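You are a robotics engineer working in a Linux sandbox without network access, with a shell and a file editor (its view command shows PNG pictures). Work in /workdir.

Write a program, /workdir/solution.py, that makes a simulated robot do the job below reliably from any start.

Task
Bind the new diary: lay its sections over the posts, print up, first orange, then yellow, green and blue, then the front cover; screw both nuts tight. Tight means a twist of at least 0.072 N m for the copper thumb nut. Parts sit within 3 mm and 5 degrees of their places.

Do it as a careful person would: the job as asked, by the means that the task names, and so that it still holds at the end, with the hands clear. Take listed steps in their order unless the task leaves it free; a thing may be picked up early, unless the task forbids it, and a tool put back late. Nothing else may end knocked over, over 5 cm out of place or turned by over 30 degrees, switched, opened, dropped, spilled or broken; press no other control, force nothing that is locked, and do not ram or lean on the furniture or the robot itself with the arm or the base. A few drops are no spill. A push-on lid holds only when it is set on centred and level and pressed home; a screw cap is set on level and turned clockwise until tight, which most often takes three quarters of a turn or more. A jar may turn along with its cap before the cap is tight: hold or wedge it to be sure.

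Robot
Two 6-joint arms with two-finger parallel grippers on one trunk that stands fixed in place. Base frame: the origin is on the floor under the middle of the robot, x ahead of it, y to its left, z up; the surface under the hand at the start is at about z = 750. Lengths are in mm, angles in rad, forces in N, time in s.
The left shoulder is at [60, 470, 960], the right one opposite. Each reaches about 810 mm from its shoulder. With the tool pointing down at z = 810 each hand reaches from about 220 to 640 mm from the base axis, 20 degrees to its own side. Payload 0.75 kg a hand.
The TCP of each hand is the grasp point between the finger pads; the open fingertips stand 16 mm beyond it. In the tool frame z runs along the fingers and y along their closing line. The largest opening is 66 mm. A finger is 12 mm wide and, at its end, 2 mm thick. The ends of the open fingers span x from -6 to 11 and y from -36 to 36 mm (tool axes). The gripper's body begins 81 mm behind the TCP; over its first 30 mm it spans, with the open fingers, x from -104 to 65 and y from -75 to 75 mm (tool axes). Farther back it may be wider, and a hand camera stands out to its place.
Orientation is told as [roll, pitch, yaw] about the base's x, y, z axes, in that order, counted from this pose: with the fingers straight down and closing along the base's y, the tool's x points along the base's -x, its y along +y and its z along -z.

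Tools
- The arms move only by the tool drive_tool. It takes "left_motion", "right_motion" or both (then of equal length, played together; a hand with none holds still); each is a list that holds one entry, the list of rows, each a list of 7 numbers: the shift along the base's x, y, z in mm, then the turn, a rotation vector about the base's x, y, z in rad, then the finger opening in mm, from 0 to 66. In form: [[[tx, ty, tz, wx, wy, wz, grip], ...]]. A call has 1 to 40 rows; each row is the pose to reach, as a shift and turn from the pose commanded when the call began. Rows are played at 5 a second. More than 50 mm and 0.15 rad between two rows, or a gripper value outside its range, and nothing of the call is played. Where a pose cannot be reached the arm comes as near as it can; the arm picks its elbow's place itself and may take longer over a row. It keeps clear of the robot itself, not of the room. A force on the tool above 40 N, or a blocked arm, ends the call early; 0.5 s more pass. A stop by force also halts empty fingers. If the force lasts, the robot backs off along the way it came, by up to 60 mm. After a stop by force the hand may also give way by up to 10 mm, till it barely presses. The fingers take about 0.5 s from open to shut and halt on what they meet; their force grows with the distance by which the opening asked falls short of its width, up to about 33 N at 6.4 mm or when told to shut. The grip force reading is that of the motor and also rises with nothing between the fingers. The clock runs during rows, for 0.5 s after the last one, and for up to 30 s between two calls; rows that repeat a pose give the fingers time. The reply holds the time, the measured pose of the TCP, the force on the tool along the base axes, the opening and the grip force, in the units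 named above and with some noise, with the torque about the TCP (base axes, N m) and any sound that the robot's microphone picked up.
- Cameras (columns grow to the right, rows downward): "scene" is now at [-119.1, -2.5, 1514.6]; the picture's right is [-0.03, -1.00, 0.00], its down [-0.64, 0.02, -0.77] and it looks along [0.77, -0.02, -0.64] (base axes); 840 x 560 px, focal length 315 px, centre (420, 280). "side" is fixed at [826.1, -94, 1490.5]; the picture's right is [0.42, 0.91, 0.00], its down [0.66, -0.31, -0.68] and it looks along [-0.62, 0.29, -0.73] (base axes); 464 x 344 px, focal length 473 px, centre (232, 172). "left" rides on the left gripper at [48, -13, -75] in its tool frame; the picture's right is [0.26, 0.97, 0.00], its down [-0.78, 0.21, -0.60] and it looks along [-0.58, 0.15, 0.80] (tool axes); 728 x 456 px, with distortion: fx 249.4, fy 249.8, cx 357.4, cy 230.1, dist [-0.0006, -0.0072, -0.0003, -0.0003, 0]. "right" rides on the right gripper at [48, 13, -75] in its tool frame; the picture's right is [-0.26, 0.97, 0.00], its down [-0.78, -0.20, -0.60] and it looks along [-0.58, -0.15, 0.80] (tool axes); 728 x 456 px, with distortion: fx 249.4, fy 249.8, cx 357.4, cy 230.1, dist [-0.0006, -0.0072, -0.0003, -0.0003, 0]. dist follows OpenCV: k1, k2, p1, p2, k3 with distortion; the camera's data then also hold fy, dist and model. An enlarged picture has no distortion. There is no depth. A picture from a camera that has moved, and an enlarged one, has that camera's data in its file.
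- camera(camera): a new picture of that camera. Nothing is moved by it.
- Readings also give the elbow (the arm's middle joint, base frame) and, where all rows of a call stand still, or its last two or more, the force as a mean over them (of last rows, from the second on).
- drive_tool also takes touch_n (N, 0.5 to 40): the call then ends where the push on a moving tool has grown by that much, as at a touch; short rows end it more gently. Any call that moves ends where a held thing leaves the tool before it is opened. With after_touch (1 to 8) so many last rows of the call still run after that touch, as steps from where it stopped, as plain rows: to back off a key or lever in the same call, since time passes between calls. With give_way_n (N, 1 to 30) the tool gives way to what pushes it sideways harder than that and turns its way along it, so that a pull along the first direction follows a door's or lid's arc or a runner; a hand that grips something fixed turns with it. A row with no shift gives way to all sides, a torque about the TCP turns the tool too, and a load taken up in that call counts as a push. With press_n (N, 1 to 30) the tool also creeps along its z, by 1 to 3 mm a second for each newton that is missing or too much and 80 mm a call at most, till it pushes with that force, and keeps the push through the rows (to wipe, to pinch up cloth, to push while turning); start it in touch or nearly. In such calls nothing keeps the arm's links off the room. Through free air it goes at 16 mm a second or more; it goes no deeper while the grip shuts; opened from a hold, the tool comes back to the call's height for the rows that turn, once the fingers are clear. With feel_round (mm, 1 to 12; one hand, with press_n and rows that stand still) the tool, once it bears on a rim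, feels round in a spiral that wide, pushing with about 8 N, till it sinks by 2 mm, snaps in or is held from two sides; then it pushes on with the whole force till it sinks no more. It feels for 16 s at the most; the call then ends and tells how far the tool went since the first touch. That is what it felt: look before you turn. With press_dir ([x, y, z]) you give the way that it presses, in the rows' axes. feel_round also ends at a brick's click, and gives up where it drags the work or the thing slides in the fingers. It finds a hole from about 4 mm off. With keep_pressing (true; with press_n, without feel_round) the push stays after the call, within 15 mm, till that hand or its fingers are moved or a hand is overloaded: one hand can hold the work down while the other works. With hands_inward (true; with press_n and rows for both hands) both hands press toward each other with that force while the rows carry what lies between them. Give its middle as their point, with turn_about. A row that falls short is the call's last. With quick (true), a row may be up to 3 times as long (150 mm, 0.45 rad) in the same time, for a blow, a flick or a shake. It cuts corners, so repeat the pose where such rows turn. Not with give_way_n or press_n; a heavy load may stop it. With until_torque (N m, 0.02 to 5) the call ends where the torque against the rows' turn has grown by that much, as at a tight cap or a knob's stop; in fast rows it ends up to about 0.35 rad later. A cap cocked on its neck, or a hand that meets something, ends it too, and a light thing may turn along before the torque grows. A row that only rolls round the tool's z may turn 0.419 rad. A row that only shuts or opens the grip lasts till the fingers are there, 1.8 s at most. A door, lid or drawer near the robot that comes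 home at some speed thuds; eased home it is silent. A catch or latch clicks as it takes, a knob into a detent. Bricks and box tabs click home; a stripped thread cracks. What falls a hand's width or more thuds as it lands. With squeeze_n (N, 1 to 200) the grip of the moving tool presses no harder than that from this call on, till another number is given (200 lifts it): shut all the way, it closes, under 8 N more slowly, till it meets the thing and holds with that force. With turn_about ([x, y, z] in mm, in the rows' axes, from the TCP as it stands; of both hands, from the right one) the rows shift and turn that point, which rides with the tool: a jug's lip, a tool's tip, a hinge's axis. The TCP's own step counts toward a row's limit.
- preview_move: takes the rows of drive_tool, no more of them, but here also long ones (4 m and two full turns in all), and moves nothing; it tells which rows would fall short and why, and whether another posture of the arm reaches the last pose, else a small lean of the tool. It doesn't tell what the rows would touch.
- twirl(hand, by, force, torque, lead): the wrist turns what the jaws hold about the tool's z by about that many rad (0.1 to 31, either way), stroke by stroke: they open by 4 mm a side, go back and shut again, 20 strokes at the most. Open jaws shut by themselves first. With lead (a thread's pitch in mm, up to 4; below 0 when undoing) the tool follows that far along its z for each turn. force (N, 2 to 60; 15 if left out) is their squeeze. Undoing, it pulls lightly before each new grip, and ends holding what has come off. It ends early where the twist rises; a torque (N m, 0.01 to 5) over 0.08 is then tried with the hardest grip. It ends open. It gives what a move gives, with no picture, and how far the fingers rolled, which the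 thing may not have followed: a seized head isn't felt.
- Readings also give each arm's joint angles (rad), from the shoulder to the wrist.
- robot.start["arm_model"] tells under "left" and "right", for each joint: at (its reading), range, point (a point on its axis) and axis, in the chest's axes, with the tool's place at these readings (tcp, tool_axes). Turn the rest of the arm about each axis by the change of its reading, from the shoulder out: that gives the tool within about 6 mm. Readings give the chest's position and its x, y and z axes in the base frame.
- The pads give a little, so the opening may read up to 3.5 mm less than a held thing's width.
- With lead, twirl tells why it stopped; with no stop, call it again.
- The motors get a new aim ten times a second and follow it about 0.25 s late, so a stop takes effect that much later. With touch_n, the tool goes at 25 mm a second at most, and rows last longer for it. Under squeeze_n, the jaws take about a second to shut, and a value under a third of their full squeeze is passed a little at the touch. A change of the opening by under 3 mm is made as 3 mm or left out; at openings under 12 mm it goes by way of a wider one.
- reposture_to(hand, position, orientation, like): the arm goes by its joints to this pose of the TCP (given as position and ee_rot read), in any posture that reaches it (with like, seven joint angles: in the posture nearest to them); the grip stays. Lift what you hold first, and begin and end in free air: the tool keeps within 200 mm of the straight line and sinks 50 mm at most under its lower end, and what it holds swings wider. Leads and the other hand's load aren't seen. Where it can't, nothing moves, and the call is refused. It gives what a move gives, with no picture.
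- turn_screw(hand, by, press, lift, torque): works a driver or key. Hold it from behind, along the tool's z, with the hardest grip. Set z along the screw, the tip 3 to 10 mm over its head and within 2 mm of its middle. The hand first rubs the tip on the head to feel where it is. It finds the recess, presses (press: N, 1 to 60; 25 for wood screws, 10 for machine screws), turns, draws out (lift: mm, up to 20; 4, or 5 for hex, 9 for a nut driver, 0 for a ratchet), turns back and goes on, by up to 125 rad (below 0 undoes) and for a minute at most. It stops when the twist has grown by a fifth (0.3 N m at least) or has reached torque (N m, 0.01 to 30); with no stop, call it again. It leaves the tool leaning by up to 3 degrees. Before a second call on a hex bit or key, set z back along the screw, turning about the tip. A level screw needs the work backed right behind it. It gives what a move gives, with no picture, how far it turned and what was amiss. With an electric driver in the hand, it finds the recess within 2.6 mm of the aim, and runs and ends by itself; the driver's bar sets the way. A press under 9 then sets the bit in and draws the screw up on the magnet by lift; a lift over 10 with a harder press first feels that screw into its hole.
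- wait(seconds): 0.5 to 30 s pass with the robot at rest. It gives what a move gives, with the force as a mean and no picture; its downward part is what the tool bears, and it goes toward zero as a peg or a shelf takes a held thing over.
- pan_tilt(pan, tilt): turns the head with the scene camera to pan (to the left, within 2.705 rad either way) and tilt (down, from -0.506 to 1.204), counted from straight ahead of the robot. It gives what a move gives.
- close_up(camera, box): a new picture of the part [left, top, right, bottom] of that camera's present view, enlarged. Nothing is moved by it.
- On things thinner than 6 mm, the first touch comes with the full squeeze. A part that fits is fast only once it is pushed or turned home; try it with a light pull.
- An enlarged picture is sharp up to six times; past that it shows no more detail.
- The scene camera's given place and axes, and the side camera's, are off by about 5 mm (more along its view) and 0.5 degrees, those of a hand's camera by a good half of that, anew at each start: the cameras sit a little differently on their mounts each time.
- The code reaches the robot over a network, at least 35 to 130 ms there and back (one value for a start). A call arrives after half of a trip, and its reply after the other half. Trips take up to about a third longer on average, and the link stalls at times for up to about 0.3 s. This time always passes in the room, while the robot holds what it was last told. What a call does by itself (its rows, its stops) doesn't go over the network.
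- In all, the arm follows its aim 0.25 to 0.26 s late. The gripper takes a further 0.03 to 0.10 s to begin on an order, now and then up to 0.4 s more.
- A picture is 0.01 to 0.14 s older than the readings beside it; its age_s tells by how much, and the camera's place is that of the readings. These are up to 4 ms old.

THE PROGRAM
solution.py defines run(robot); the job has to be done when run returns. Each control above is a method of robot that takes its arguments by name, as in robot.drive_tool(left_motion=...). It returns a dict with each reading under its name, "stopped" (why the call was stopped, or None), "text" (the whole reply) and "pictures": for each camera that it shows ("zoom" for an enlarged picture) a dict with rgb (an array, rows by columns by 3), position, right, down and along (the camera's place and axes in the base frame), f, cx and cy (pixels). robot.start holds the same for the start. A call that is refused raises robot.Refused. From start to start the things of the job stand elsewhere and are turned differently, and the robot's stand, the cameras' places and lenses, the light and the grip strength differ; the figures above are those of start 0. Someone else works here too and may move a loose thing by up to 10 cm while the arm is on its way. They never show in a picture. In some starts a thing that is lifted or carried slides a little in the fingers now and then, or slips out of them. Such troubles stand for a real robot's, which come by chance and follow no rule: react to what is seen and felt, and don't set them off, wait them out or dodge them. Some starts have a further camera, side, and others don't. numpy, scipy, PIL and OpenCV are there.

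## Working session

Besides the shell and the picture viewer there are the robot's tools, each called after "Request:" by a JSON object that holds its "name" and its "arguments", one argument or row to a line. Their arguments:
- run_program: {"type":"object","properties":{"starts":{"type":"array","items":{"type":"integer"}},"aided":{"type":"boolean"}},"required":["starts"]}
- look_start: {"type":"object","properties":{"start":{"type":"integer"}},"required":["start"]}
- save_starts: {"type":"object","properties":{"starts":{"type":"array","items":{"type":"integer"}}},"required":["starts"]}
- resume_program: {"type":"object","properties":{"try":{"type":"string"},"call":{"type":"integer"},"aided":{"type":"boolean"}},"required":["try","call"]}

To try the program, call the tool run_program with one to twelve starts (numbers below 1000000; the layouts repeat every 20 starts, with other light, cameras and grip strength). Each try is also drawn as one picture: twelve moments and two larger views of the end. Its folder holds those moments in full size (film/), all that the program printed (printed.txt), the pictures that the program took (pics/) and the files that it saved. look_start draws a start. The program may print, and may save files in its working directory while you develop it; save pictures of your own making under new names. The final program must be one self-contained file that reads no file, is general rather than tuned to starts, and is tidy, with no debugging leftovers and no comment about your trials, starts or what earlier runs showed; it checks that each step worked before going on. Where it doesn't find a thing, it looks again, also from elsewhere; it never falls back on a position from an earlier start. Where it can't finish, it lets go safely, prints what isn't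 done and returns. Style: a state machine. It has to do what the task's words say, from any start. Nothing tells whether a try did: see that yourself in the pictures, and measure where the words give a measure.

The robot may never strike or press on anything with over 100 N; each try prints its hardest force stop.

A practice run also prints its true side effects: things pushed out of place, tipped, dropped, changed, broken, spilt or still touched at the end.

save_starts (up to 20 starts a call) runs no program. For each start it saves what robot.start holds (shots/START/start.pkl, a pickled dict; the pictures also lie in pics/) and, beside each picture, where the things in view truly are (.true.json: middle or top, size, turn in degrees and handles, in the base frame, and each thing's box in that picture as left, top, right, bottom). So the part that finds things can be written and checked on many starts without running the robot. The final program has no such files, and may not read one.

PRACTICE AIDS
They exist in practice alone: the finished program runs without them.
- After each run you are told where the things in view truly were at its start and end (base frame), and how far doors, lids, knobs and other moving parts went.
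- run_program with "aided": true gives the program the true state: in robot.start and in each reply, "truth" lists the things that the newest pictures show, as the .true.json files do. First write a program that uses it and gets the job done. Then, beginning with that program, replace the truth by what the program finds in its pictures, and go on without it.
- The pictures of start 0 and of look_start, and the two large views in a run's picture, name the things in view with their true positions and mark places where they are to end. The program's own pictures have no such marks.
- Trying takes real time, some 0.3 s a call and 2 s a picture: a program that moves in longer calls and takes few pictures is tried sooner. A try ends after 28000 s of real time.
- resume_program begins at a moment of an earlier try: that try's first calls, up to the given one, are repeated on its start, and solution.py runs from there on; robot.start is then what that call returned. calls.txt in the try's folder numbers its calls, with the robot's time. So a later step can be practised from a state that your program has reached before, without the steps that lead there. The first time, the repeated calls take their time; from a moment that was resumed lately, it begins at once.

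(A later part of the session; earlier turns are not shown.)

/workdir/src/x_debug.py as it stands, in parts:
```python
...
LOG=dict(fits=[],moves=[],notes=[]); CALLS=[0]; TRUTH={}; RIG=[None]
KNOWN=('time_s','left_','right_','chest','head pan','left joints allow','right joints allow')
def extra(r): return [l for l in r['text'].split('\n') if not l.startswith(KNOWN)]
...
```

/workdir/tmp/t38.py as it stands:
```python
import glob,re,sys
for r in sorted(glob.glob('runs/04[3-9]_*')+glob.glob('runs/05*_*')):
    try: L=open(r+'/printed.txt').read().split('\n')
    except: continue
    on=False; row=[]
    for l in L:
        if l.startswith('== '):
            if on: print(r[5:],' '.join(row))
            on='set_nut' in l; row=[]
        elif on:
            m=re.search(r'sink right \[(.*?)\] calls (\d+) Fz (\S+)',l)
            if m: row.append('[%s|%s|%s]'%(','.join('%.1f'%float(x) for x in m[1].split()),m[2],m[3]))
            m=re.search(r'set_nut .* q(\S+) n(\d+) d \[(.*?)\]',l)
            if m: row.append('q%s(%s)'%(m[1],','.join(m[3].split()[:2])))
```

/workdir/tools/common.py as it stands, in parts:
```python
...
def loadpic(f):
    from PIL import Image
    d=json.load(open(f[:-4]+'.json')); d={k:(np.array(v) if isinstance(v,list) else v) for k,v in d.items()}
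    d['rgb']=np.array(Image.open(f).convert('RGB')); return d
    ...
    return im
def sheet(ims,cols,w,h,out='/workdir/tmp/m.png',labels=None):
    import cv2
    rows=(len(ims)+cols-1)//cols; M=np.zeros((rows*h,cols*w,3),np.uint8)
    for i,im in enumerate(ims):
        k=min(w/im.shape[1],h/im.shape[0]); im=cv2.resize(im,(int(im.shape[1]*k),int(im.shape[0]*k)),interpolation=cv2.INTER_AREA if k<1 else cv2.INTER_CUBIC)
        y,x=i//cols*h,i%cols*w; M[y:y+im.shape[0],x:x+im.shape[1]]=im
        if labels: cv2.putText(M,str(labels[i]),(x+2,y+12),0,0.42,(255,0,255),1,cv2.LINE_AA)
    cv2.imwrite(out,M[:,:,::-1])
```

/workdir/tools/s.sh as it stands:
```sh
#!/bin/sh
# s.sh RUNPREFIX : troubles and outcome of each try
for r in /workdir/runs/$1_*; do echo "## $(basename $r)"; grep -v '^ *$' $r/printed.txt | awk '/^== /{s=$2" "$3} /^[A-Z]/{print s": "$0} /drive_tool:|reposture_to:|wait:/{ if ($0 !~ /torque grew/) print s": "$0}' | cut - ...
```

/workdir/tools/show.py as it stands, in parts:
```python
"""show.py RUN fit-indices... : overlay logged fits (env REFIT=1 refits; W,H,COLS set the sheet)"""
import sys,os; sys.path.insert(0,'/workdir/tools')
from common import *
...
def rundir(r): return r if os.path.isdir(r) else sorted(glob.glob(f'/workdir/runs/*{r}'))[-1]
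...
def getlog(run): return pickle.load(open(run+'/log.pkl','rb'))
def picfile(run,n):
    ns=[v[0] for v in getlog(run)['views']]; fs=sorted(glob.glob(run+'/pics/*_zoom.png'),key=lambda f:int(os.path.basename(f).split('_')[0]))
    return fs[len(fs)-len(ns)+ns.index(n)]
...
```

```bash
cd /workdir; tools/s.sh 053
```

```text
## 053_start410
[714] finish: The diary is bound; the nuts bear 0.20 and 0.20 N m.
## 053_start411
[294] lower:    [298] drive_tool: ["right hand out of reach, approached as far as the arm can: row 8 (row 8: the arm would meet the robot's body; short by 4.0 mm and 0.0 
[294] lower:    [299] drive_tool: ["right hand out of reach, approached as far as the arm can: row 1 (row 1: the arm would meet the robot's body; short by 4.0 mm and 0.0 
[352] lower:    [363] drive_tool: ["right hand out of reach, approached as far as the arm can: row 7 (row 7: the arm would meet the robot's body; short by 4.0 mm and 0.0 
[352] lower:    [364] drive_tool: ["right hand out of reach, approached as far as the arm can: row 1 (row 1: the arm would meet the robot's body; short by 5.0 mm and 0.0 
[545] set_nut:    [633] drive_tool: ['stopped in row 3 (right hand): the held thing left the tool; the commanded pose is now the measured one'] stopped in row 3 (right ha
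[633] try_nut: TRY_NUT: the right hand does not hold the nut
[641] find_nut:    [647] drive_tool: ['stops so far: 1', 'stopped in row 9 (left hand): the arm was blocked (hand on something outside); the commanded pose is now the mea
[641] find_nut: FIND_NUT: the left arm was stopped: stopped in row 9 (left hand): the arm was blocked (hand on something outside); the commanded pose is now the measured 
[647] recover:    [648] drive_tool: ['stops so far: 1'] None
[647] recover:    [649] drive_tool: ['stops so far: 1'] None
[647] recover:    [650] reposture_to: ['stops so far: 1'] None
[647] recover:    [651] drive_tool: ['stops so far: 1'] None
[652] find_nut:    [654] drive_tool: ['stops so far: 1'] None
[652] find_nut:    [656] drive_tool: ['stops so far: 1'] None
[652] find_nut:    [658] drive_tool: ['stops so far: 2', 'stopped in row 9 (left hand): the arm was blocked; the commanded pose is now the measured one'] stopped in row 9
[652] find_nut: FIND_NUT: the left arm was stopped: stopped in row 9 (left hand): the arm was blocked; the commanded pose is now the measured one
[658] recover:    [659] drive_tool: ['stops so far: 2'] None
[658] recover:    [660] drive_tool: ['stops so far: 2'] None
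[658] recover:    [661] reposture_to: ['stops so far: 2'] None
[658] recover:    [662] drive_tool: ['stops so far: 2'] None
[663] find_nut:    [665] drive_tool: ['stops so far: 2'] None
[663] find_nut:    [667] drive_tool: ['stops so far: 2'] None
[663] find_nut:    [669] drive_tool: ['stops so far: 2'] None
[663] find_nut:    [671] drive_tool: ['stops so far: 2'] None
[663] find_nut:    [673] drive_tool: ['stops so far: 2'] None
[663] find_nut:    [674] drive_tool: ['stops so far: 2'] None
[663] find_nut:    [676] drive_tool: ['stops so far: 2'] None
[663] find_nut:    [678] drive_tool: ['stops so far: 2'] None
[663] find_nut:    [680] drive_tool: ['stops so far: 2'] None
[663] find_nut:    [682] drive_tool: ['stops so far: 2'] None
[663] find_nut: FIND_NUT: no loose nut was found
[683] recover:    [684] drive_tool: ['stops so far: 2'] None
[683] recover:    [685] drive_tool: ['stops so far: 2'] None
[683] recover:    [686] drive_tool: ['stops so far: 2'] None
[687] find_nut:    [689] drive_tool: ['stops so far: 2'] None
[687] find_nut:    [691] drive_tool: ['stops so far: 2'] None
[687] find_nut:    [693] drive_tool: ['stops so far: 2'] None
[687] find_nut:    [695] drive_tool: ['stops so far: 2'] None
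[687] find_nut:    [697] drive_tool: ['stops so far: 2'] None
[687] find_nut:    [698] drive_tool: ['stops so far: 2'] None
[687] find_nut:    [700] drive_tool: ['stops so far: 2'] None
[687] find_nut:    [702] drive_tool: ['stops so far: 2'] None
[687] find_nut:    [704] drive_tool: ['stops so far: 2'] None
[687] find_nut:    [706] drive_tool: ['stops so far: 2'] None
[687] find_nut: FIND_NUT: no loose nut was found
[707] recover:    [708] drive_tool: ['stops so far: 2'] None
[707] recover:    [709] drive_tool: ['stops so far: 2'] None
[707] recover:    [710] drive_tool: ['stops so far: 2'] None
[711] find_nut:    [713] drive_tool: ['stops so far: 2'] None
[711] find_nut:    [715] drive_tool: ['stops so far: 2'] None
[711] find_nut:    [717] drive_tool: ['stops so far: 2'] None
[711] find_nut:    [719] drive_tool: ['stops so far: 2'] None
[711] find_nut:    [721] drive_tool: ['stops so far: 2'] None
[711] find_nut:    [722] drive_tool: ['stops so far: 2'] None
[711] find_nut:    [724] drive_tool: ['stops so far: 2'] None
[711] find_nut:    [726] drive_tool: ['stops so far: 2'] None
[711] find_nut:    [728] drive_tool: ['stops so far: 2'] None
[711] find_nut:    [730] drive_tool: ['stops so far: 2'] None
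[711] find_nut: FIND_NUT: no loose nut was found
[731] recover:    [732] drive_tool: ['stops so far: 2'] None
[731] recover:    [733] drive_tool: ['stops so far: 2'] None
[731] recover:    [734] drive_tool: ['stops so far: 2'] None
[735] find_nut:    [737] drive_tool: ['stops so far: 2'] None
[735] find_nut:    [739] drive_tool: ['stops so far: 2'] None
[735] find_nut:    [741] drive_tool: ['stops so far: 2'] None
[735] find_nut:    [743] drive_tool: ['stops so far: 2'] None
[735] find_nut:    [745] drive_tool: ['stops so far: 2'] None
[735] find_nut:    [746] drive_tool: ['stops so far: 2'] None
[735] find_nut:    [748] drive_tool: ['stops so far: 2'] None
[735] find_nut:    [750] drive_tool: ['stops so far: 2'] None
[735] find_nut:    [752] drive_tool: ['stops so far: 2'] None
[735] find_nut:    [754] drive_tool: ['stops so far: 2'] None
[735] find_nut: FIND_NUT: no loose nut was found
[755] recover:    [756] drive_tool: ['stops so far: 2'] None
[755] recover:    [757] drive_tool: ['stops so far: 2'] None
[755] recover:    [758] drive_tool: ['stops so far: 2'] None
[759] find_nut:    [761] drive_tool: ['stops so far: 2'] None
[759] find_nut:    [763] drive_tool: ['stops so far: 2'] None
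[759] find_nut:    [765] drive_tool: ['stops so far: 2'] None
[759] find_nut:    [767] drive_tool: ['stops so far: 2'] None
[759] find_nut:    [769] drive_tool: ['stops so far: 2'] None
[759] find_nut:    [770] drive_tool: ['stops so far: 2'] None
[759] find_nut:    [772] drive_tool: ['stops so far: 2'] None
[759] find_nut:    [774] drive_tool: ['stops so far: 2'] None
[759] find_nut:    [776] drive_tool: ['stops so far: 2'] None
[759] find_nut:    [778] drive_tool: ['stops so far: 2'] None
[759] find_nut: FIND_NUT: no loose nut was found
[779] recover:    [780] drive_tool: ['stops so far: 2'] None
[779] recover:    [781] drive_tool: ['stops so far: 2'] None
[779] recover:    [782] drive_tool: ['stops so far: 2'] None
[783] find_nut:    [785] drive_tool: ['stops so far: 2'] None
[783] find_nut:    [787] drive_tool: ['stops so far: 2'] None
[783] find_nut:    [789] drive_tool: ['stops so far: 2'] None
[783] find_nut:    [791] drive_tool: ['stops so far: 2'] None
[783] find_nut:    [793] drive_tool: ['stops so far: 2'] None
[783] find_nut:    [794] drive_tool: ['stops so far: 2'] None
[783] find_nut:    [796] drive_tool: ['stops so far: 2'] None
[783] find_nut:    [798] drive_tool: ['stops so far: 2'] None
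[783] find_nut:    [800] drive_tool: ['stops so far: 2'] None
[783] find_nut:    [802] drive_tool: ['stops so far: 2'] None
[783] find_nut: FIND_NUT: no loose nut was found
[803] recover:    [804] drive_tool: ['stops so far: 2'] None
[803] recover:    [805] drive_tool: ['stops so far: 2'] None
[803] recover:    [806] drive_tool: ['stops so far: 2'] None
[807] find_nut:    [809] drive_tool: ['stops so far: 2'] None
[807] find_nut:    [811] drive_tool: ['stops so far: 2'] None
[807] find_nut:    [813] drive_tool: ['stops so far: 2'] None
[807] find_nut:    [815] drive_tool: ['stops so far: 2'] None
[807] find_nut:    [817] drive_tool: ['stops so far: 2'] None
[807] find_nut:    [818] drive_tool: ['stops so far: 2'] None
[807] find_nut:    [820] drive_tool: ['stops so far: 2'] None
[807] find_nut:    [822] drive_tool: ['stops so far: 2'] None
[807] find_nut:    [824] drive_tool: ['stops so far: 2'] None
[807] find_nut:    [826] drive_tool: ['stops so far: 2'] None
[807] find_nut: FIND_NUT: no loose nut was found
[827] recover:    [828] drive_tool: ['stops so far: 2'] None
[827] recover:    [829] drive_tool: ['stops so far: 2'] None
[827] recover:    [830] drive_tool: ['stops so far: 2'] None
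[831] find_nut:    [833] drive_tool: ['stops so far: 2'] None
[831] find_nut:    [835] drive_tool: ['stops so far: 2'] None
[831] find_nut:    [837] drive_tool: ['stops so far: 2'] None
[831] find_nut:    [839] drive_tool: ['stops so far: 2'] None
[831] find_nut:    [841] drive_tool: ['stops so far: 2'] None
[831] find_nut:    [842] drive_tool: ['stops so far: 2'] None
[831] find_nut:    [844] drive_tool: ['stops so far: 2'] None
[831] find_nut:    [846] drive_tool: ['stops so far: 2'] None
[831] find_nut:    [848] drive_tool: ['stops so far: 2'] None
[831] find_nut:    [850] drive_tool: ['stops so far: 2'] None
[831] find_nut: FIND_NUT: no loose nut was found
[851] recover:    [852] drive_tool: ['stops so far: 2'] None
[851] recover:    [853] drive_tool: ['stops so far: 2'] None
[851] recover:    [854] drive_tool: ['stops so far: 2'] None
[855] find_nut:    [857] drive_tool: ['stops so far: 2'] None
[855] find_nut:    [859] drive_tool: ['stops so far: 2'] None
[855] find_nut:    [861] drive_tool: ['stops so far: 2'] None
[855] find_nut:    [863] drive_tool: ['stops so far: 2'] None
[855] find_nut:    [865] drive_tool: ['stops so far: 2'] None
[855] find_nut:    [866] drive_tool: ['stops so far: 2'] None
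[855] find_nut:    [868] drive_tool: ['stops so far: 2'] None
[855] find_nut:    [870] drive_tool: ['stops so far: 2'] None
[855] find_nut:    [872] drive_tool: ['stops so far: 2'] None
[855] find_nut:    [874] drive_tool: ['stops so far: 2'] None
[855] find_nut: FIND_NUT: no loose nut was found
[875] recover:    [876] drive_tool: ['stops so far: 2'] None
[875] recover:    [877] drive_tool: ['stops so far: 2'] None
[875] recover:    [878] drive_tool: ['stops so far: 2'] None
[879] find_nut:    [881] drive_tool: ['stops so far: 2'] None
[879] find_nut:    [883] drive_tool: ['stops so far: 2'] None
[879] find_nut:    [885] drive_tool: ['stops so far: 2'] None
[879] find_nut:    [887] drive_tool: ['stops so far: 2'] None
[879] find_nut:    [889] drive_tool: ['stops so far: 2'] None
[879] find_nut:    [890] drive_tool: ['stops so far: 2'] None
[879] find_nut:    [892] drive_tool: ['stops so far: 2'] None
[879] find_nut:    [894] drive_tool: ['stops so far: 2'] None
[879] find_nut:    [896] drive_tool: ['stops so far: 2'] None
[879] find_nut:    [898] drive_tool: ['stops so far: 2'] None
[879] find_nut: FIND_NUT: no loose nut was found
[899] finish:    [900] drive_tool: ['stops so far: 2'] None
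[899] finish: Not done: the near nut is not on its post.
## 053_start412
[681] finish: The diary is bound; the nuts bear 0.20 and 0.12 N m.
## 053_start413
[732] finish: The diary is bound; the nuts bear 0.15 and 0.12 N m.
## 053_start414
[815] finish: The diary is bound; the nuts bear 0.17 and 0.12 N m.
## 053_start415
[782] finish: The diary is bound; the nuts bear 0.16 and 0.12 N m.
## 053_start416
[203] fetch:    [215] drive_tool: ['stopped in row 4 (left hand): the held thing left the tool; the commanded pose is now the measured one'] stopped in row 4 (left hand):
[203] fetch: FETCH: the left arm was stopped: stopped in row 4 (left hand): the held thing left the tool; the commanded pose is now the measured one
[348] pick_nut:    [366] drive_tool: ['stopped in row 7 (left hand): the held thing left the tool; the commanded pose is now the measured one'] stopped in row 7 (left han
[348] pick_nut: PICK_NUT: the left arm was stopped: stopped in row 7 (left hand): the held thing left the tool; the commanded pose is now the measured one
[570] try_nut: TRY_NUT: the right hand does not hold the nut
[570] recover:    [574] drive_tool: ['heard: thud, thud', 'stopped in row 6 (right hand): the held thing left the tool; the commanded pose is now the measured one'] stopp
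[570] recover: RECOVER: the right arm was stopped: stopped in row 6 (right hand): the held thing left the tool; the commanded pose is now the measured one
[582] pick_nut: PICK_NUT: the nut is not where it was expected
[643] set_nut: SET_NUT: the post is not where it was expected
[686] set_nut: SET_NUT: the post is not where it was expected
[886] find_nut: FIND_NUT: no loose nut was found
[910] find_nut: FIND_NUT: no loose nut was found
[932] find_nut: FIND_NUT: no loose nut was found
[954] find_nut: FIND_NUT: no loose nut was found
[976] find_nut: FIND_NUT: no loose nut was found
[998] find_nut: FIND_NUT: no loose nut was found
[1016] finish: Not done: the near nut is not on its post.
## 053_start417
[389] pick_nut: PICK_NUT: the right hand does not hold the nut
[405] recover:    [407] drive_tool: ['heard: thud', 'stopped in row 14 (right hand): the held thing left the tool; the commanded pose is now the measured one'] stopped in
[405] recover: RECOVER: the right arm was stopped: stopped in row 14 (right hand): the held thing left the tool; the commanded pose is now the measured one
[649] find_nut: FIND_NUT: no loose nut was found
[675] find_nut: FIND_NUT: no loose nut was found
[699] find_nut: FIND_NUT: no loose nut was found
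[725] find_nut: FIND_NUT: no loose nut was found
[751] find_nut: FIND_NUT: no loose nut was found
[775] find_nut: FIND_NUT: no loose nut was found
[799] find_nut: FIND_NUT: no loose nut was found
[823] find_nut: FIND_NUT: no loose nut was found
[847] find_nut: FIND_NUT: no loose nut was found
[873] find_nut: FIND_NUT: no loose nut was found
[895] find_nut: FIND_NUT: no loose nut was found
[915] finish: Not done: the near nut is not on its post.
## 053_start418
[351] pick_nut: PICK_NUT: the nut is not where it was expected
[760] finish: The diary is bound; the nuts bear 0.14 and 0.12 N m.
## 053_start419
[768] finish: The diary is bound; the nuts bear 0.12 and 0.15 N m.
```

```bash
cd /workdir && sed -i "s/'left joints allow','right joints allow')/'left joints allow','right joints allow','stops so far')/" src/x_debug.py && sed -i 's/| cut -c1-\${W:-170}/| grep -v "far: .\..\] None" | head -12 | cut -c1-${W:-170}/' tools/s.sh
echo 411; grep -v '^ *$' runs/053_start411/printed.txt | awk '/== \[5[23].\] pick/{p=1} /== \[641\]/{p=0} p' | grep -v -E "find_cradle|tumbled" | cut -c1-150
echo 416; grep -v '^ *$' runs/053_start416/printed.txt | awk '/== \[348\]/{p=1} /== \[72.\]/{p=0} p' | grep -v -E "find_cradle|tumbled|settle|choose|find_nut|cradle" | cut -c1-130 | head -70
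echo 417; grep -v '^ *$' runs/053_start417/printed.txt | awk '/== \[3[5-9].\] find_nut/{p=1} /== \[407\]/{p=0} p' | grep -v -E "find_cradle|tumbled" | cut -c1-150
```

```text
411
== [529] pick_nut t=1091
   [529] plan right [320.8 -33.3 766.1] [ 0.  0. -1.] None nuts [[321.0, -33.0, 750.0]]
   fit185 sight_nut [532] q0.66 n31 d [-0.6 -0.9  0. ] [0. 0. 0.]
   [532] nut at [320.2 -34.1 750.1] 
   [542] sink right [-0.03  0.51  8.29] calls 9 Fz 5.9
   [543] grasp right 18.9 32.4
== [545] set_nut t=1121
   fit186 sight_post [549] q0.62 n10 d [ 1.4  1.8 -0. ] [-0. -0.  0.]
   fit187 sight_post [549] q0.62 n10 d [ 1.8  1.8 -0. ] [-0. -0. -0.]
   fit188 sight_post [549] q0.59 n25 d [ 0.8 -0.1 -7. ] [0. 0. 0.]
   [551] settle right [-0.51 -1.05 -0.41] calls 1 Fz 1.7
   [562] sink right [0.12 1.04 5.29] calls 11 Fz 9.7
   [565] settle right [1.12 0.25 0.29] calls 0 Fz 1.0
   [580] sink right [-0.25  0.84  7.15] calls 15 Fz 9.5
   [588] settle right [0.06 0.28 0.86] calls 5 Fz 0.9
   [598] sink right [0.34 0.4  7.65] calls 10 Fz 10.6
   [602] settle right [-0.54  0.42 -1.26] calls 1 Fz -6.1
   [615] sink right [-0.    0.77  8.35] calls 13 Fz 7.2
   [619] settle right [0.56 0.97 0.96] calls 1 Fz -2.6
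   [630] sink right [0.29 0.56 8.32] calls 11 Fz 8.9
   [633] drive_tool: ['stopped in row 3 (right hand): the held thing left the tool; the commanded pose is now the measured one'] stopped in row 3 (rig
== [633] try_nut t=1253
TRY_NUT: the right hand does not hold the nut
== [633] recover t=1253
   [641] cradle [ 304.  -148.9  803.1] -1.6 
416
== [348] pick_nut t=705
   [348] plan left [499.4 -38.4 768.3] [ 0.3  -0.36 -0.88] [371.6  16.9 768.3] nuts [[502.0, -41.0, 750.0], [365.0, 135.0, 750.0]]
   fit186 sight_nut [352] q0.70 n32 d [ 0.2 -1.3  0. ] [-0. -0.  0.]
   [352] nut at [501.8 -42.4 749.5] 
   [364] sink left [0.78 0.02 7.99] calls 11 Fz 6.6
   [365] grasp left 19.0 30.7
   [366] drive_tool: ['stopped in row 7 (left hand): the held thing left the tool; the commanded pose is now the measured one'] st
PICK_NUT: the left arm was stopped: stopped in row 7 (left hand): the held thing left the tool; the commanded pose is now the meas
== [366] recover t=744
   [377] inspect (array([510., -33., 750.]), array([0., 0., 1.])) 
== [377] pick_nut t=766
   [377] plan right [509.1 -32.7 767.6] [ 0.28  0.   -0.96] [ 465.4 -303.1  767.6] nuts [[510.0, -33.0, 750.0], [365.0, 135.0, 750
   fit205 sight_nut [380] q0.64 n29 d [ 1.1 -1.5  0. ] [-0.  0. -0.]
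   [380] nut at [510.8 -34.3 749.5] 
   [388] sink right [ 0.94  0.25 10.61] calls 7 Fz 5.2
   [389] grasp right 19.0 30.8
== [391] pass_nut t=794
   [404] sink right [0.99 0.38 6.72] calls 11 Fz 13.7
   [409] inspect (array([ 464., -303.,  750.]), array([-0., -0.,  1.])) 
== [409] pick_nut t=825
   [409] plan right [ 464.  -302.9  765.5] [ 0.  0. -1.] None nuts [[464.0, -303.0, 750.0], [365.0, 135.0, 750.0]]
   fit219 sight_nut [412] q0.62 n27 d [ 1.2 -0.4 -0. ] [-0.  0. -0.]
   [412] nut at [ 465.2 -303.4  749.5] 
   [422] sink right [-0.26  0.61  9.51] calls 9 Fz 16.5
   [423] grasp right 18.7 31.5
== [425] set_nut t=853
   fit220 sight_post [428] q0.86 n14 d [-1.3  0.   0. ] [ 0.  0. -0.]
   fit221 sight_post [428] q0.81 n13 d [-1.4  0.  -0. ] [ 0.  0. -0.]
   fit222 sight_post [428] q0.38 n15 d [-1.3 -0.3  2.5] [ 0. -0. -0.]
   [438] sink right [1.28 0.82 6.95] calls 6 Fz 5.5
   [453] sink right [0.92 0.64 7.14] calls 12 Fz 5.6
   [470] sink right [0.54 0.61 7.17] calls 10 Fz 7.4
   [483] sink right [-0.04  0.82  7.18] calls 6 Fz 2.1
   [497] sink right [0.86 0.   7.23] calls 10 Fz 7.5
   [510] sink right [1.05 0.63 7.38] calls 10 Fz 7.6
   [526] sink right [-0.52 -0.04  7.34] calls 10 Fz 8.2
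   [548] sink right [0.69 0.79 7.29] calls 18 Fz 8.6
   [570] sink right [ 0.23 -0.13  5.6 ] calls 18 Fz 7.6
== [570] try_nut t=1052
TRY_NUT: the right hand does not hold the nut
== [570] recover t=1052
   [574] drive_tool: ['heard: thud, thud', 'stopped in row 6 (right hand): the held thing left the tool; the commanded pose is now
RECOVER: the right arm was stopped: stopped in row 6 (right hand): the held thing left the tool; the commanded pose is now the mea
== [574] recover t=1059
   [582] inspect (array([364., 135., 750.]), array([-0.,  0.,  1.])) 
== [582] pick_nut t=1077
   [582] plan left [364.2 135.4 765.5] [ 0.  0. -1.] [376.1  16.9 765.5] nuts [[364.0, 135.0, 750.0]]
   fit240 sight_nut [585] q0.00 n0 d [0. 0. 0.] [0. 0. 0.]
PICK_NUT: the nut is not where it was expected
== [585] recover t=1087
   [594] inspect (array([373.,  77., 750.]), array([ 0., -0.,  1.])) 
== [594] pick_nut t=1105
   [594] plan left [373.3  77.2 765.5] [ 0.  0. -1.] [375.9  17.  765.5] nuts [[373.0, 77.0, 750.0]]
   fit258 sight_nut [597] q0.70 n32 d [ 1.1  0.2 -0. ] [ 0. -0.  0.]
   [597] nut at [374.4  77.4 749.5] 
   [608] sink left [ 0.95 -0.2   8.06] calls 10 Fz 11.1
   [609] grasp left 18.7 31.2
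== [611] pass_nut t=1137
   [624] sink left [ 0.85 -1.38  7.78] calls 11 Fz 8.3
   [629] inspect (array([376.,  15., 750.]), array([-0.,  0.,  1.])) 
== [629] pick_nut t=1168
   [629] plan right [375.6  15.4 765.5] [ 0.  0. -1.] None nuts [[376.0, 15.0, 750.0]]
   fit272 sight_nut [633] q0.70 n31 d [ 0.2 -0.3 -0. ] [ 0. -0.  0.]
   [633] nut at [375.8  15.1 749.5] 
   [640] sink right [0.74 0.98 9.94] calls 6 Fz 5.9
   [641] grasp right 18.7 30.9
== [643] set_nut t=1200
   fit273 sight_post [646] q0.00 n0 d [0. 0. 0.] [0. 0. 0.]
   fit274 sight_post [646] q0.52 n3 d [16.6 -2.9 -0. ] [-0. -0. -0.]
SET_NUT: the post is not where it was expected
417
== [386] find_nut t=788
   fit167 find_nut [389] q0.93 n13 d [1.6 0.1 0. ] [0. 0. 0.]
   fit168 find_nut [389] q1.00 n14 d [1.9 0.1 0. ] [-0.  0.  0.]
== [389] pick_nut t=804
   [389] plan right [493.8 -93.8 766.4] [ 0.  0. -1.] None nuts [[494.0, -94.0, 750.0], [546.0, 11.0, 750.0]]
   fit170 sight_nut [392] q0.66 n31 d [-0.6 -0.8  0. ] [0. 0. 0.]
   [392] nut at [493.1 -94.6 750.5] 
   [402] sink right [0.21 0.77 8.77] calls 9 Fz 5.9
   [403] grasp right 18.8 23.3
PICK_NUT: the right hand does not hold the nut
== [405] recover t=835
   [407] drive_tool: ['heard: thud', 'stopped in row 14 (right hand): the held thing left the tool; the commanded pose is now the measured one'] stopp
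RECOVER: the right arm was stopped: stopped in row 14 (right hand): the held thing left the tool; the commanded pose is now the measured one
```

```bash
cd /workdir && cat > tmp/t40.py <<'EOF'
import sys,re; sys.path.insert(0,'/workdir/tools')
from show import *
ims=[]
for r,n in (a.split(':') for a in sys.argv[1:]):
    im=cv2.imread(picfile(rundir(r),int(n))); im=cv2.resize(im,(560,int(560*im.shape[0]/im.shape[1])))[:350]
    im=cv2.copyMakeBorder(im,0,350-im.shape[0],0,0,0); cv2.putText(im,r+':'+n,(5,18),0,0.6,(255,0,255),2); ims.append(im)
if len(ims)%2: ims.append(0*ims[0])
cv2.imwrite('/workdir/tmp/m.png',np.vstack([np.hstack(ims[i:i+2]) for i in range(0,len(ims),2)]))
EOF
python3 tmp/t40.py 053_start411:549 053_start416:428 053_start416:646 053_start417:392; grep -v '^ *$' runs/053_start416/printed.txt | awk '/== \[570\]/{p=1} /== \[72.\]/{p=0} p' | grep -E "cradle|sight_post" | cut -c1-110; ls runs/053_start417; sed -n '402,407p' runs/053_start417/calls.txt
```

```text
   fit223 find_cradle [579] q0.85 n109 d [ 1.7 -0.   0. ] [-0.  0. -0.]
   fit224 find_cradle [579] q0.30 n34 d [19.3  0.7  0.1] [-0.   0.   0.3]
   fit225 find_cradle [579] q0.84 n86 d [11.   2.   0.1] [-0.  0.  5.]
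   [579] cradle [ 456.2 -143.1  802.5] 0.0 
   fit241 find_cradle [591] q0.84 n109 d [-0.3  0.1 -0. ] [-0.  0. -0.]
   fit242 find_cradle [591] q0.35 n33 d [14.8  0.8  0.1] [-0.  -0.   0.3]
   fit243 find_cradle [591] q0.84 n86 d [11.   2.   0.1] [-0.  0.  5.]
   [591] cradle [ 455.9 -143.   802.5] 0.0 
   fit273 sight_post [646] q0.00 n0 d [0. 0. 0.] [0. 0. 0.]
   fit274 sight_post [646] q0.52 n3 d [16.6 -2.9 -0. ] [-0. -0. -0.]
   fit275 find_cradle [650] q0.84 n109 d [ 0.2 -0.1 -0. ] [-0.  0. -0.]
   fit276 find_cradle [650] q0.33 n30 d [14.7  0.8  0.1] [-0.  -0.   0.1]
   fit277 find_cradle [650] q0.83 n85 d [11.   2.   0.1] [-0.  0.  5.]
   [650] cradle [ 456.1 -143.1  802.5] -0.0 
   fit292 sight_post [689] q0.00 n0 d [0. 0. 0.] [0. 0. 0.]
   fit293 sight_post [689] q0.55 n3 d [16.9 -4.2 -0. ] [-0. -0. -0.]
   fit294 find_cradle [693] q0.85 n110 d [-0.   0.1  0. ] [-0.  0. -0.]
   fit295 find_cradle [693] q0.34 n32 d [14.3  0.8  0.1] [-0.  -0.   0.3]
   fit296 find_cradle [693] q0.84 n86 d [11.2  2.1  0.1] [-0.  0.  5.]
   [693] cradle [ 456.1 -143.   802.5] -0.0 
   fit297 sight_post [696] q0.00 n0 d [0. 0. 0.] [0. 0. 0.]
   fit298 sight_post [696] q0.67 n4 d [16.4 -4.4 -0. ] [-0. -0.  0.]
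   fit299 sight_post [696] q0.48 n24 d [-0.5 -0.3 -2.2] [ 0. -0. -0.]
   fit319 find_cradle [910] q0.77 n95 d [ 1.1 -2.3  0. ] [-0.1  0.  -0.4]
   fit320 find_cradle [910] q0.33 n31 d [14.5  0.8  0.1] [-0.  -0.   0.2]
   fit321 find_cradle [910] q0.68 n80 d [23.4 -0.5  0.1] [-0.   0.   4.4]
   [910] cradle [ 453.6 -145.4  802.5] -0.5 
   fit333 find_cradle [932] q0.79 n102 d [ 0.  -0.1  0. ] [-0.1  0.  -0. ]
   fit334 find_cradle [932] q0.31 n35 d [20.   0.7  0.1] [-0.   0.   0.3]
   fit335 find_cradle [932] q0.68 n80 d [23.4 -0.5  0.1] [-0.   0.   4.4]
   [932] cradle [ 453.6 -145.5  802.5] -0.5 
   fit348 find_cradle [954] q0.79 n102 d [-0. -0.  0.] [-0.1  0.   0. ]
   fit349 find_cradle [954] q0.32 n30 d [13.3  0.7  0.1] [-0.   0.   0.2]
   fit350 find_cradle [954] q0.68 n80 d [23.4 -0.6  0.1] [-0.   0.   4.4]
   [954] cradle [ 453.6 -145.5  802.5] -0.5 
   fit363 find_cradle [976] q0.78 n101 d [0. 0. 0.] [-0.1  0.   0. ]
   fit364 find_cradle [976] q0.32 n36 d [19.8  0.7  0.1] [-0.   0.   0.3]
   fit365 find_cradle [976] q0.68 n80 d [23.4 -0.6  0.1] [-0.1  0.   4.4]
   [976] cradle [ 453.6 -145.5  802.5] -0.5 
   fit378 find_cradle [998] q0.79 n102 d [-0. -0. -0.] [-0.1  0.   0. ]
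   fit379 find_cradle [998] q0.32 n30 d [14.8  0.8  0.1] [-0.  -0.   0.2]
   fit380 find_cradle [998] q0.68 n80 d [23.4 -0.5  0.1] [-0.   0.   4.5]
   [998] cradle [ 453.6 -145.5  802.5] -0.5 
calls.txt
film
film.png
log.pkl
pics
printed.txt
solution.py
402 828.7 s drive_tool
403 830.2 s drive_tool
404 832.7 s drive_tool
405 834.9 s drive_tool
406 836.2 s drive_tool
407 840.1 s drive_tool
```

View /workdir/tmp/m.png

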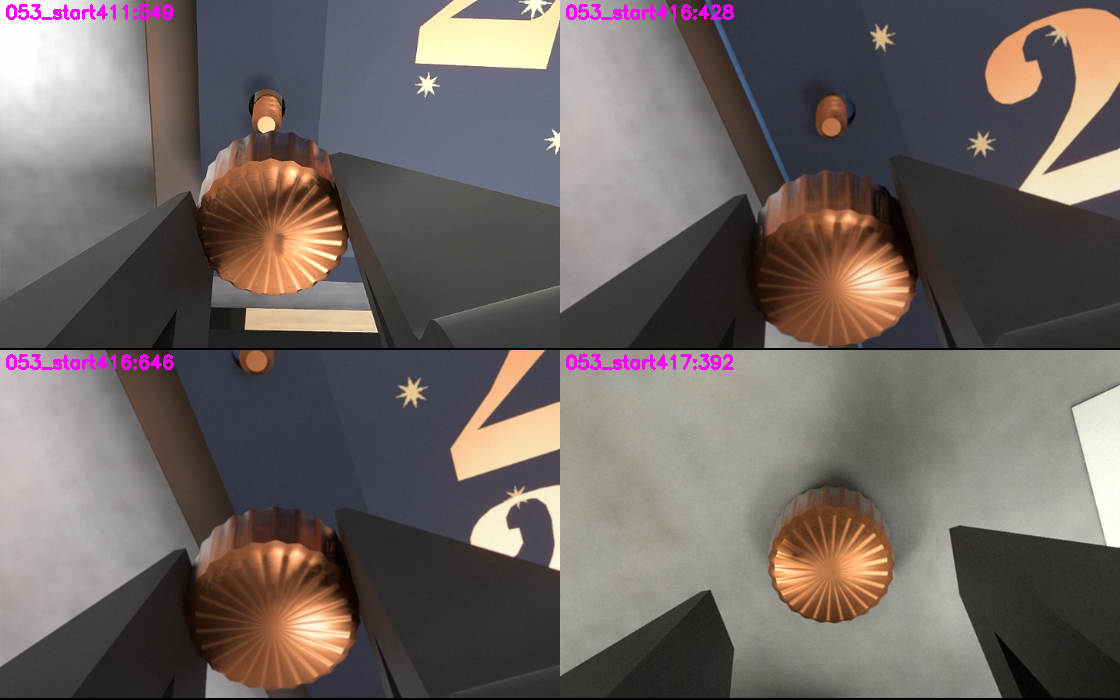

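```bash
cd /workdir && grep -v '^ *$' runs/053_start416/printed.txt | awk '/== \[693\]/{p=1} p' | head -22 | cut -c1-130; cat > tmp/t41.py <<'EOF'
import sys,re; sys.path.insert(0,'/workdir/tools')
from show import *
np.set_printoptions(precision=2,suppress=True,linewidth=170)
r=rundir('053_start416'); log=getlog(r)
for i in (220,273,292,297):
    F=log['fits'][i]; n,(R,p),_=F['views'][0]; pic=loadpic(picfile(r,n))
    print(n,'guess',F['guess'][1],'cam',p,R[:,2],'given',np.array(pic['position']),np.array(pic['along']),pic['f'],pic['cx'],pic['cy'],'hand',F['others'][0][1][1])
for m in log['moves']:
    if m[0] in (427,645,688,695): print(m[0],m[3],m[4],m[5])
EOF
python3 tmp/t41.py
```

```text
== [693] set_nut t=1322
   fit297 sight_post [696] q0.00 n0 d [0. 0. 0.] [0. 0. 0.]
   fit298 sight_post [696] q0.67 n4 d [16.4 -4.4 -0. ] [-0. -0.  0.]
   fit299 sight_post [696] q0.48 n24 d [-0.5 -0.3 -2.2] [ 0. -0. -0.]
   [697] settle right [-0.23 -0.46  0.88] calls 0 Fz 0.3
   [704] sink right [0.71 0.22 9.78] calls 7 Fz 7.9
   [707] settle right [1.01 0.14 0.55] calls 0 Fz -1.2
   [718] sink right [-0.28 -0.45  6.04] calls 11 Fz 2.5
== [718] run_down t=1363
   [719] stroke True q6 2.35 0.13 gap 18.7 [ 512.4 -108.   853.5]
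   [727] sink right [ 0.34  0.65 10.54] calls 7 Fz 3.2
   [729] settle right [-0.68 -0.25 -0.38] calls 1 Fz -2.7
   fit300 sight_nut [732] q0.50 n23 d [-4.  -0.4  0. ] [-0. -0.  0.]
   [732] nut at [ 508.5 -105.3  829.7] 
   [734] settle right [ 0.33 -0.21  0.8 ] calls 2 Fz -3.4
   [735] grasp right 18.7 31.5
   [737] stroke True q6 2.35 0.13 gap 18.7 [ 509.4 -107.6  848.6]
   [738] settle right [ 0.74 -2.2   0.06] calls 0 Fz 0.2
   fit301 sight_nut [741] q0.42 n19 d [-2.4  3.8  0. ] [-0. -0.  0.]
   [741] nut at [ 506.1 -101.5  829.1] 
   [743] settle right [ 0.53  0.07 -0.49] calls 2 Fz 0.3
   [744] grasp right 18.7 31.0
428 guess [ 495.83 -100.54  831.51] cam [ 545.18 -119.04  962.18] [-0.56  0.21 -0.8 ] given [ 540.1 -116.4  955.1] [-0.55  0.16 -0.82] 1099.7 350.0 440.6 hand [ 494.66 -100.16  883.01]
646 guess [ 495.93 -100.5   831.51] cam [ 546.34 -120.38  967.38] [-0.56  0.21 -0.8 ] given [ 541.3 -117.7  960.3] [-0.55  0.16 -0.82] 1141.4 354.2 453.2 hand [ 496.04 -100.99  887.89]
689 guess [ 496.1  -100.63  831.51] cam [ 547.06 -120.95  964.47] [-0.56  0.21 -0.8 ] given [ 542.  -118.3  957.4] [-0.55  0.16 -0.82] 1163.8 351.5 453.1 hand [ 496.55 -101.78  886.18]
696 guess [ 496.07 -100.5   831.51] cam [ 546.57 -119.44  962.97] [-0.56  0.21 -0.8 ] given [ 541.5 -116.8  955.9] [-0.55  0.16 -0.82] 1163.8 351.5 453.1 hand [ 495.95 -100.97  883.37]
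427 [ 0.72  0.89  0.    0.73 -0.04  1.52 -2.36] [ 0.72  0.9   0.    0.74 -0.04  1.52 -2.36] [ 0.71  0.9   0.    0.73 -0.04  1.52 -2.36]
645 [ 0.71  0.89  0.    0.73 -0.04  1.52 -2.36] [ 0.71  0.9   0.    0.73 -0.05  1.53 -2.36] [ 0.71  0.9   0.    0.73 -0.04  1.52 -2.36]
688 [ 0.71  0.89  0.    0.73 -0.04  1.52 -2.36] [ 0.71  0.9   0.    0.73 -0.05  1.53 -2.36] [ 0.71  0.9   0.    0.73 -0.04  1.52 -2.36]
695 [ 0.72  0.89  0.    0.73 -0.04  1.52 -2.36] [ 0.71  0.91  0.    0.72 -0.05  1.53 -2.36] [ 0.71  0.9   0.    0.73 -0.04  1.52 -2.36]
```

```bash
cd /workdir && sed -i "s#glob.glob('runs/04\[3-9\]_\*')+glob.glob('runs/05\*_\*')#glob.glob('runs/%s_*'%sys.argv[1])#; s#set_nut \.\* q#sight_post .* q#; s#m\[3\].split()\[:2\]#m[3].split()#" tmp/t38.py; python3 tmp/t38.py 053 | cut -d' ' -f1,4-7 | cut -c1-130; ls runs/053_start411/film | tr '\n' ' '; sed -n '644,648p;657,658p' runs/053_start411/calls.txt; python3 - <<'EOF'
import sys; sys.path.insert(0,'/workdir/tools')
from show import *
log=getlog(rundir('053_start411'))
for v in log['views']:
    if 640<v[0]<683: print(v[0],v[1],v[2][1].round(0),v[2][0][:,2].round(2))
for n in (647,658):
    print(log['snaps'][n][1][2]['wish'].round(2), log['snaps'][n][1][2]['aim'][2].round(0))
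a=cv2.imread(glob.glob('/workdir/shots/11/pics/*scene.png')[0]); s=glob.glob('/workdir/shots/*/pics/*side.png'); print(s[:3])
b=cv2.resize(cv2.imread(s[0]),(755,560)); cv2.imwrite('/workdir/tmp/m.png',np.hstack([a,b]))
EOF
```

```text
053_start410 q0.62(-0.6,-0.1,0.6) [-0.3,-0.0,4.9|13|9.0] [0.2,0.3,6.1|7|7.2]
053_start410 q0.64(0.2,-0.2,2.1) [-0.1,-0.2,5.9|9|9.8] [0.6,0.5,4.3|22|8.6]
053_start411 q0.54(-0.4,-0.2,-0.6) [0.6,0.6,3.6|14|9.7] [0.1,0.6,6.2|8|7.7]
053_start411 q0.59(0.8,-0.1,-7.) [0.1,1.0,5.3|11|9.7] [-0.2,0.8,7.2|15|9.5] [0.3,0.4,7.7|10|10.6]
053_start412 q0.66(-0.6,-0.3,-1.4) [0.7,0.6,4.1|9|4.5] [0.4,0.5,4.9|20|8.6]
053_start412 q0.64(0.,-0.8,-0.9) [0.7,-0.1,3.7|13|8.7] [-0.5,0.9,5.9|16|8.4]
053_start413 q0.56(-0.4,-0.1,1.1) [0.6,1.0,5.7|10|8.5] [0.0,0.3,6.1|11|8.2]
053_start413 q0.59(0.1,0.2,-0.2) [1.2,0.6,0.6|17|13.7] [0.5,0.8,5.4|12|10.6]
053_start414 q0.56(-0.9,-0.6,-0.8) [0.8,1.3,4.9|11|5.6] [0.1,0.7,7.3|14|9.0] [0.3,0.4,4.6|7|6.4]
053_start414 q0.63(0.1,0.2,-0.5) [-0.3,0.6,4.7|13|6.2] [0.7,0.2,5.8|16|8.2]
053_start415 q0.60(-1.4,-0.6,2.6) [-0.1,1.5,7.7|7|2.4] [0.4,-0.2,6.3|17|3.6]
053_start415 q0.57(0.1,0.1,0.4) [0.0,0.4,5.3|10|7.2] [0.5,0.6,5.5|10|8.8]
053_start416 q0.38(-1.3,-0.3,2.5) [1.3,0.8,7.0|6|5.5] [0.9,0.6,7.1|12|5.6] [0.5,0.6,7.2|10|7.4]
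053_start416
053_start416
053_start416 q0.48(-0.5,-0.3,-2.2) [0.7,0.2,9.8|7|7.9] [-0.3,-0.5,6.0|11|2.5]
053_start417 q0.65(-1.,0.2,-0.8) [0.3,0.8,4.8|11|7.7] [-0.1,0.8,5.7|20|9.2]
053_start418 q0.49(-1.3,-0.6,0.1) [1.3,0.4,5.5|11|7.2] [-0.3,0.3,6.1|12|9.5]
053_start418 q0.60(-0.7,-0.7,-1.4) [-0.2,-0.4,3.3|11|8.2] [0.7,0.5,2.1|20|14.8]
053_start419 q0.59(-0.4,-0.1,-1.9) [0.9,0.0,3.4|9|5.7] [-0.0,0.6,5.7|13|7.3]
053_start419 q0.56(-0.4,-0.6,-1.6) [-0.3,0.5,3.3|13|9.4] [-0.2,0.8,5.7|13|13.1]
00_0s.png 01_57s.png 02_99s.png 03_166s.png 04_285s.png 05_396s.png 06_609s.png 07_801s.png 08_998s.png 09_1229s.png 10_1440s.png 11_1734s.png 644 1277.0 s close_up
645 1279.3 s drive_tool
646 1279.4 s close_up
647 1281.9 s drive_tool
648 1283.1 s drive_tool
657 1299.0 s close_up
658 1301.6 s drive_tool
641 None [-130.    3. 1495.] [ 0.6 -0.  -0.8]
642 None [-130.    3. 1495.] [ 0.6 -0.  -0.8]
644 left [ 284.   85. 1079.] [ 0.21 -0.37 -0.9 ]
646 left [ 399.  139. 1062.] [ 0.46 -0.45 -0.77]
652 None [-130.    3. 1495.] [ 0.6 -0.  -0.8]
653 None [-130.    3. 1495.] [ 0.6 -0.  -0.8]
655 left [ 286.   85. 1079.] [ 0.22 -0.37 -0.9 ]
657 left [ 400.  138. 1061.] [ 0.46 -0.45 -0.77]
663 None [-130.    3. 1495.] [ 0.6 -0.  -0.8]
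664 None [-130.    3. 1495.] [ 0.6 -0.  -0.8]
666 left [ 286.   84. 1078.] [ 0.22 -0.36 -0.91]
668 left [ 399.  139. 1062.] [ 0.46 -0.45 -0.76]
670 left [ 474.  263. 1079.] [ 0.38 -0.19 -0.9 ]
672 left [ 301.  250. 1081.] [ 0.26 -0.24 -0.94]
675 right [ 301.  -61. 1081.] [ 0.17  0.3  -0.94]
677 right [ 417. -122. 1071.] [ 0.41  0.41 -0.82]
679 right [ 420. -107. 1014.] [ 0.45  0.46 -0.76]
681 right [ 474. -262. 1083.] [ 0.39  0.2  -0.9 ]
[ 0.62  0.69  0.    0.68  0.04  1.92 -0.3 ] [ 463.  171. 1029.]
[ 0.61  0.72  0.    0.7   0.04  1.91 -0.28] [ 468.  178. 1009.]
['/workdir/shots/3/pics/000_side.png', '/workdir/shots/8/pics/000_side.png', '/workdir/shots/5/pics/000_side.png']
```

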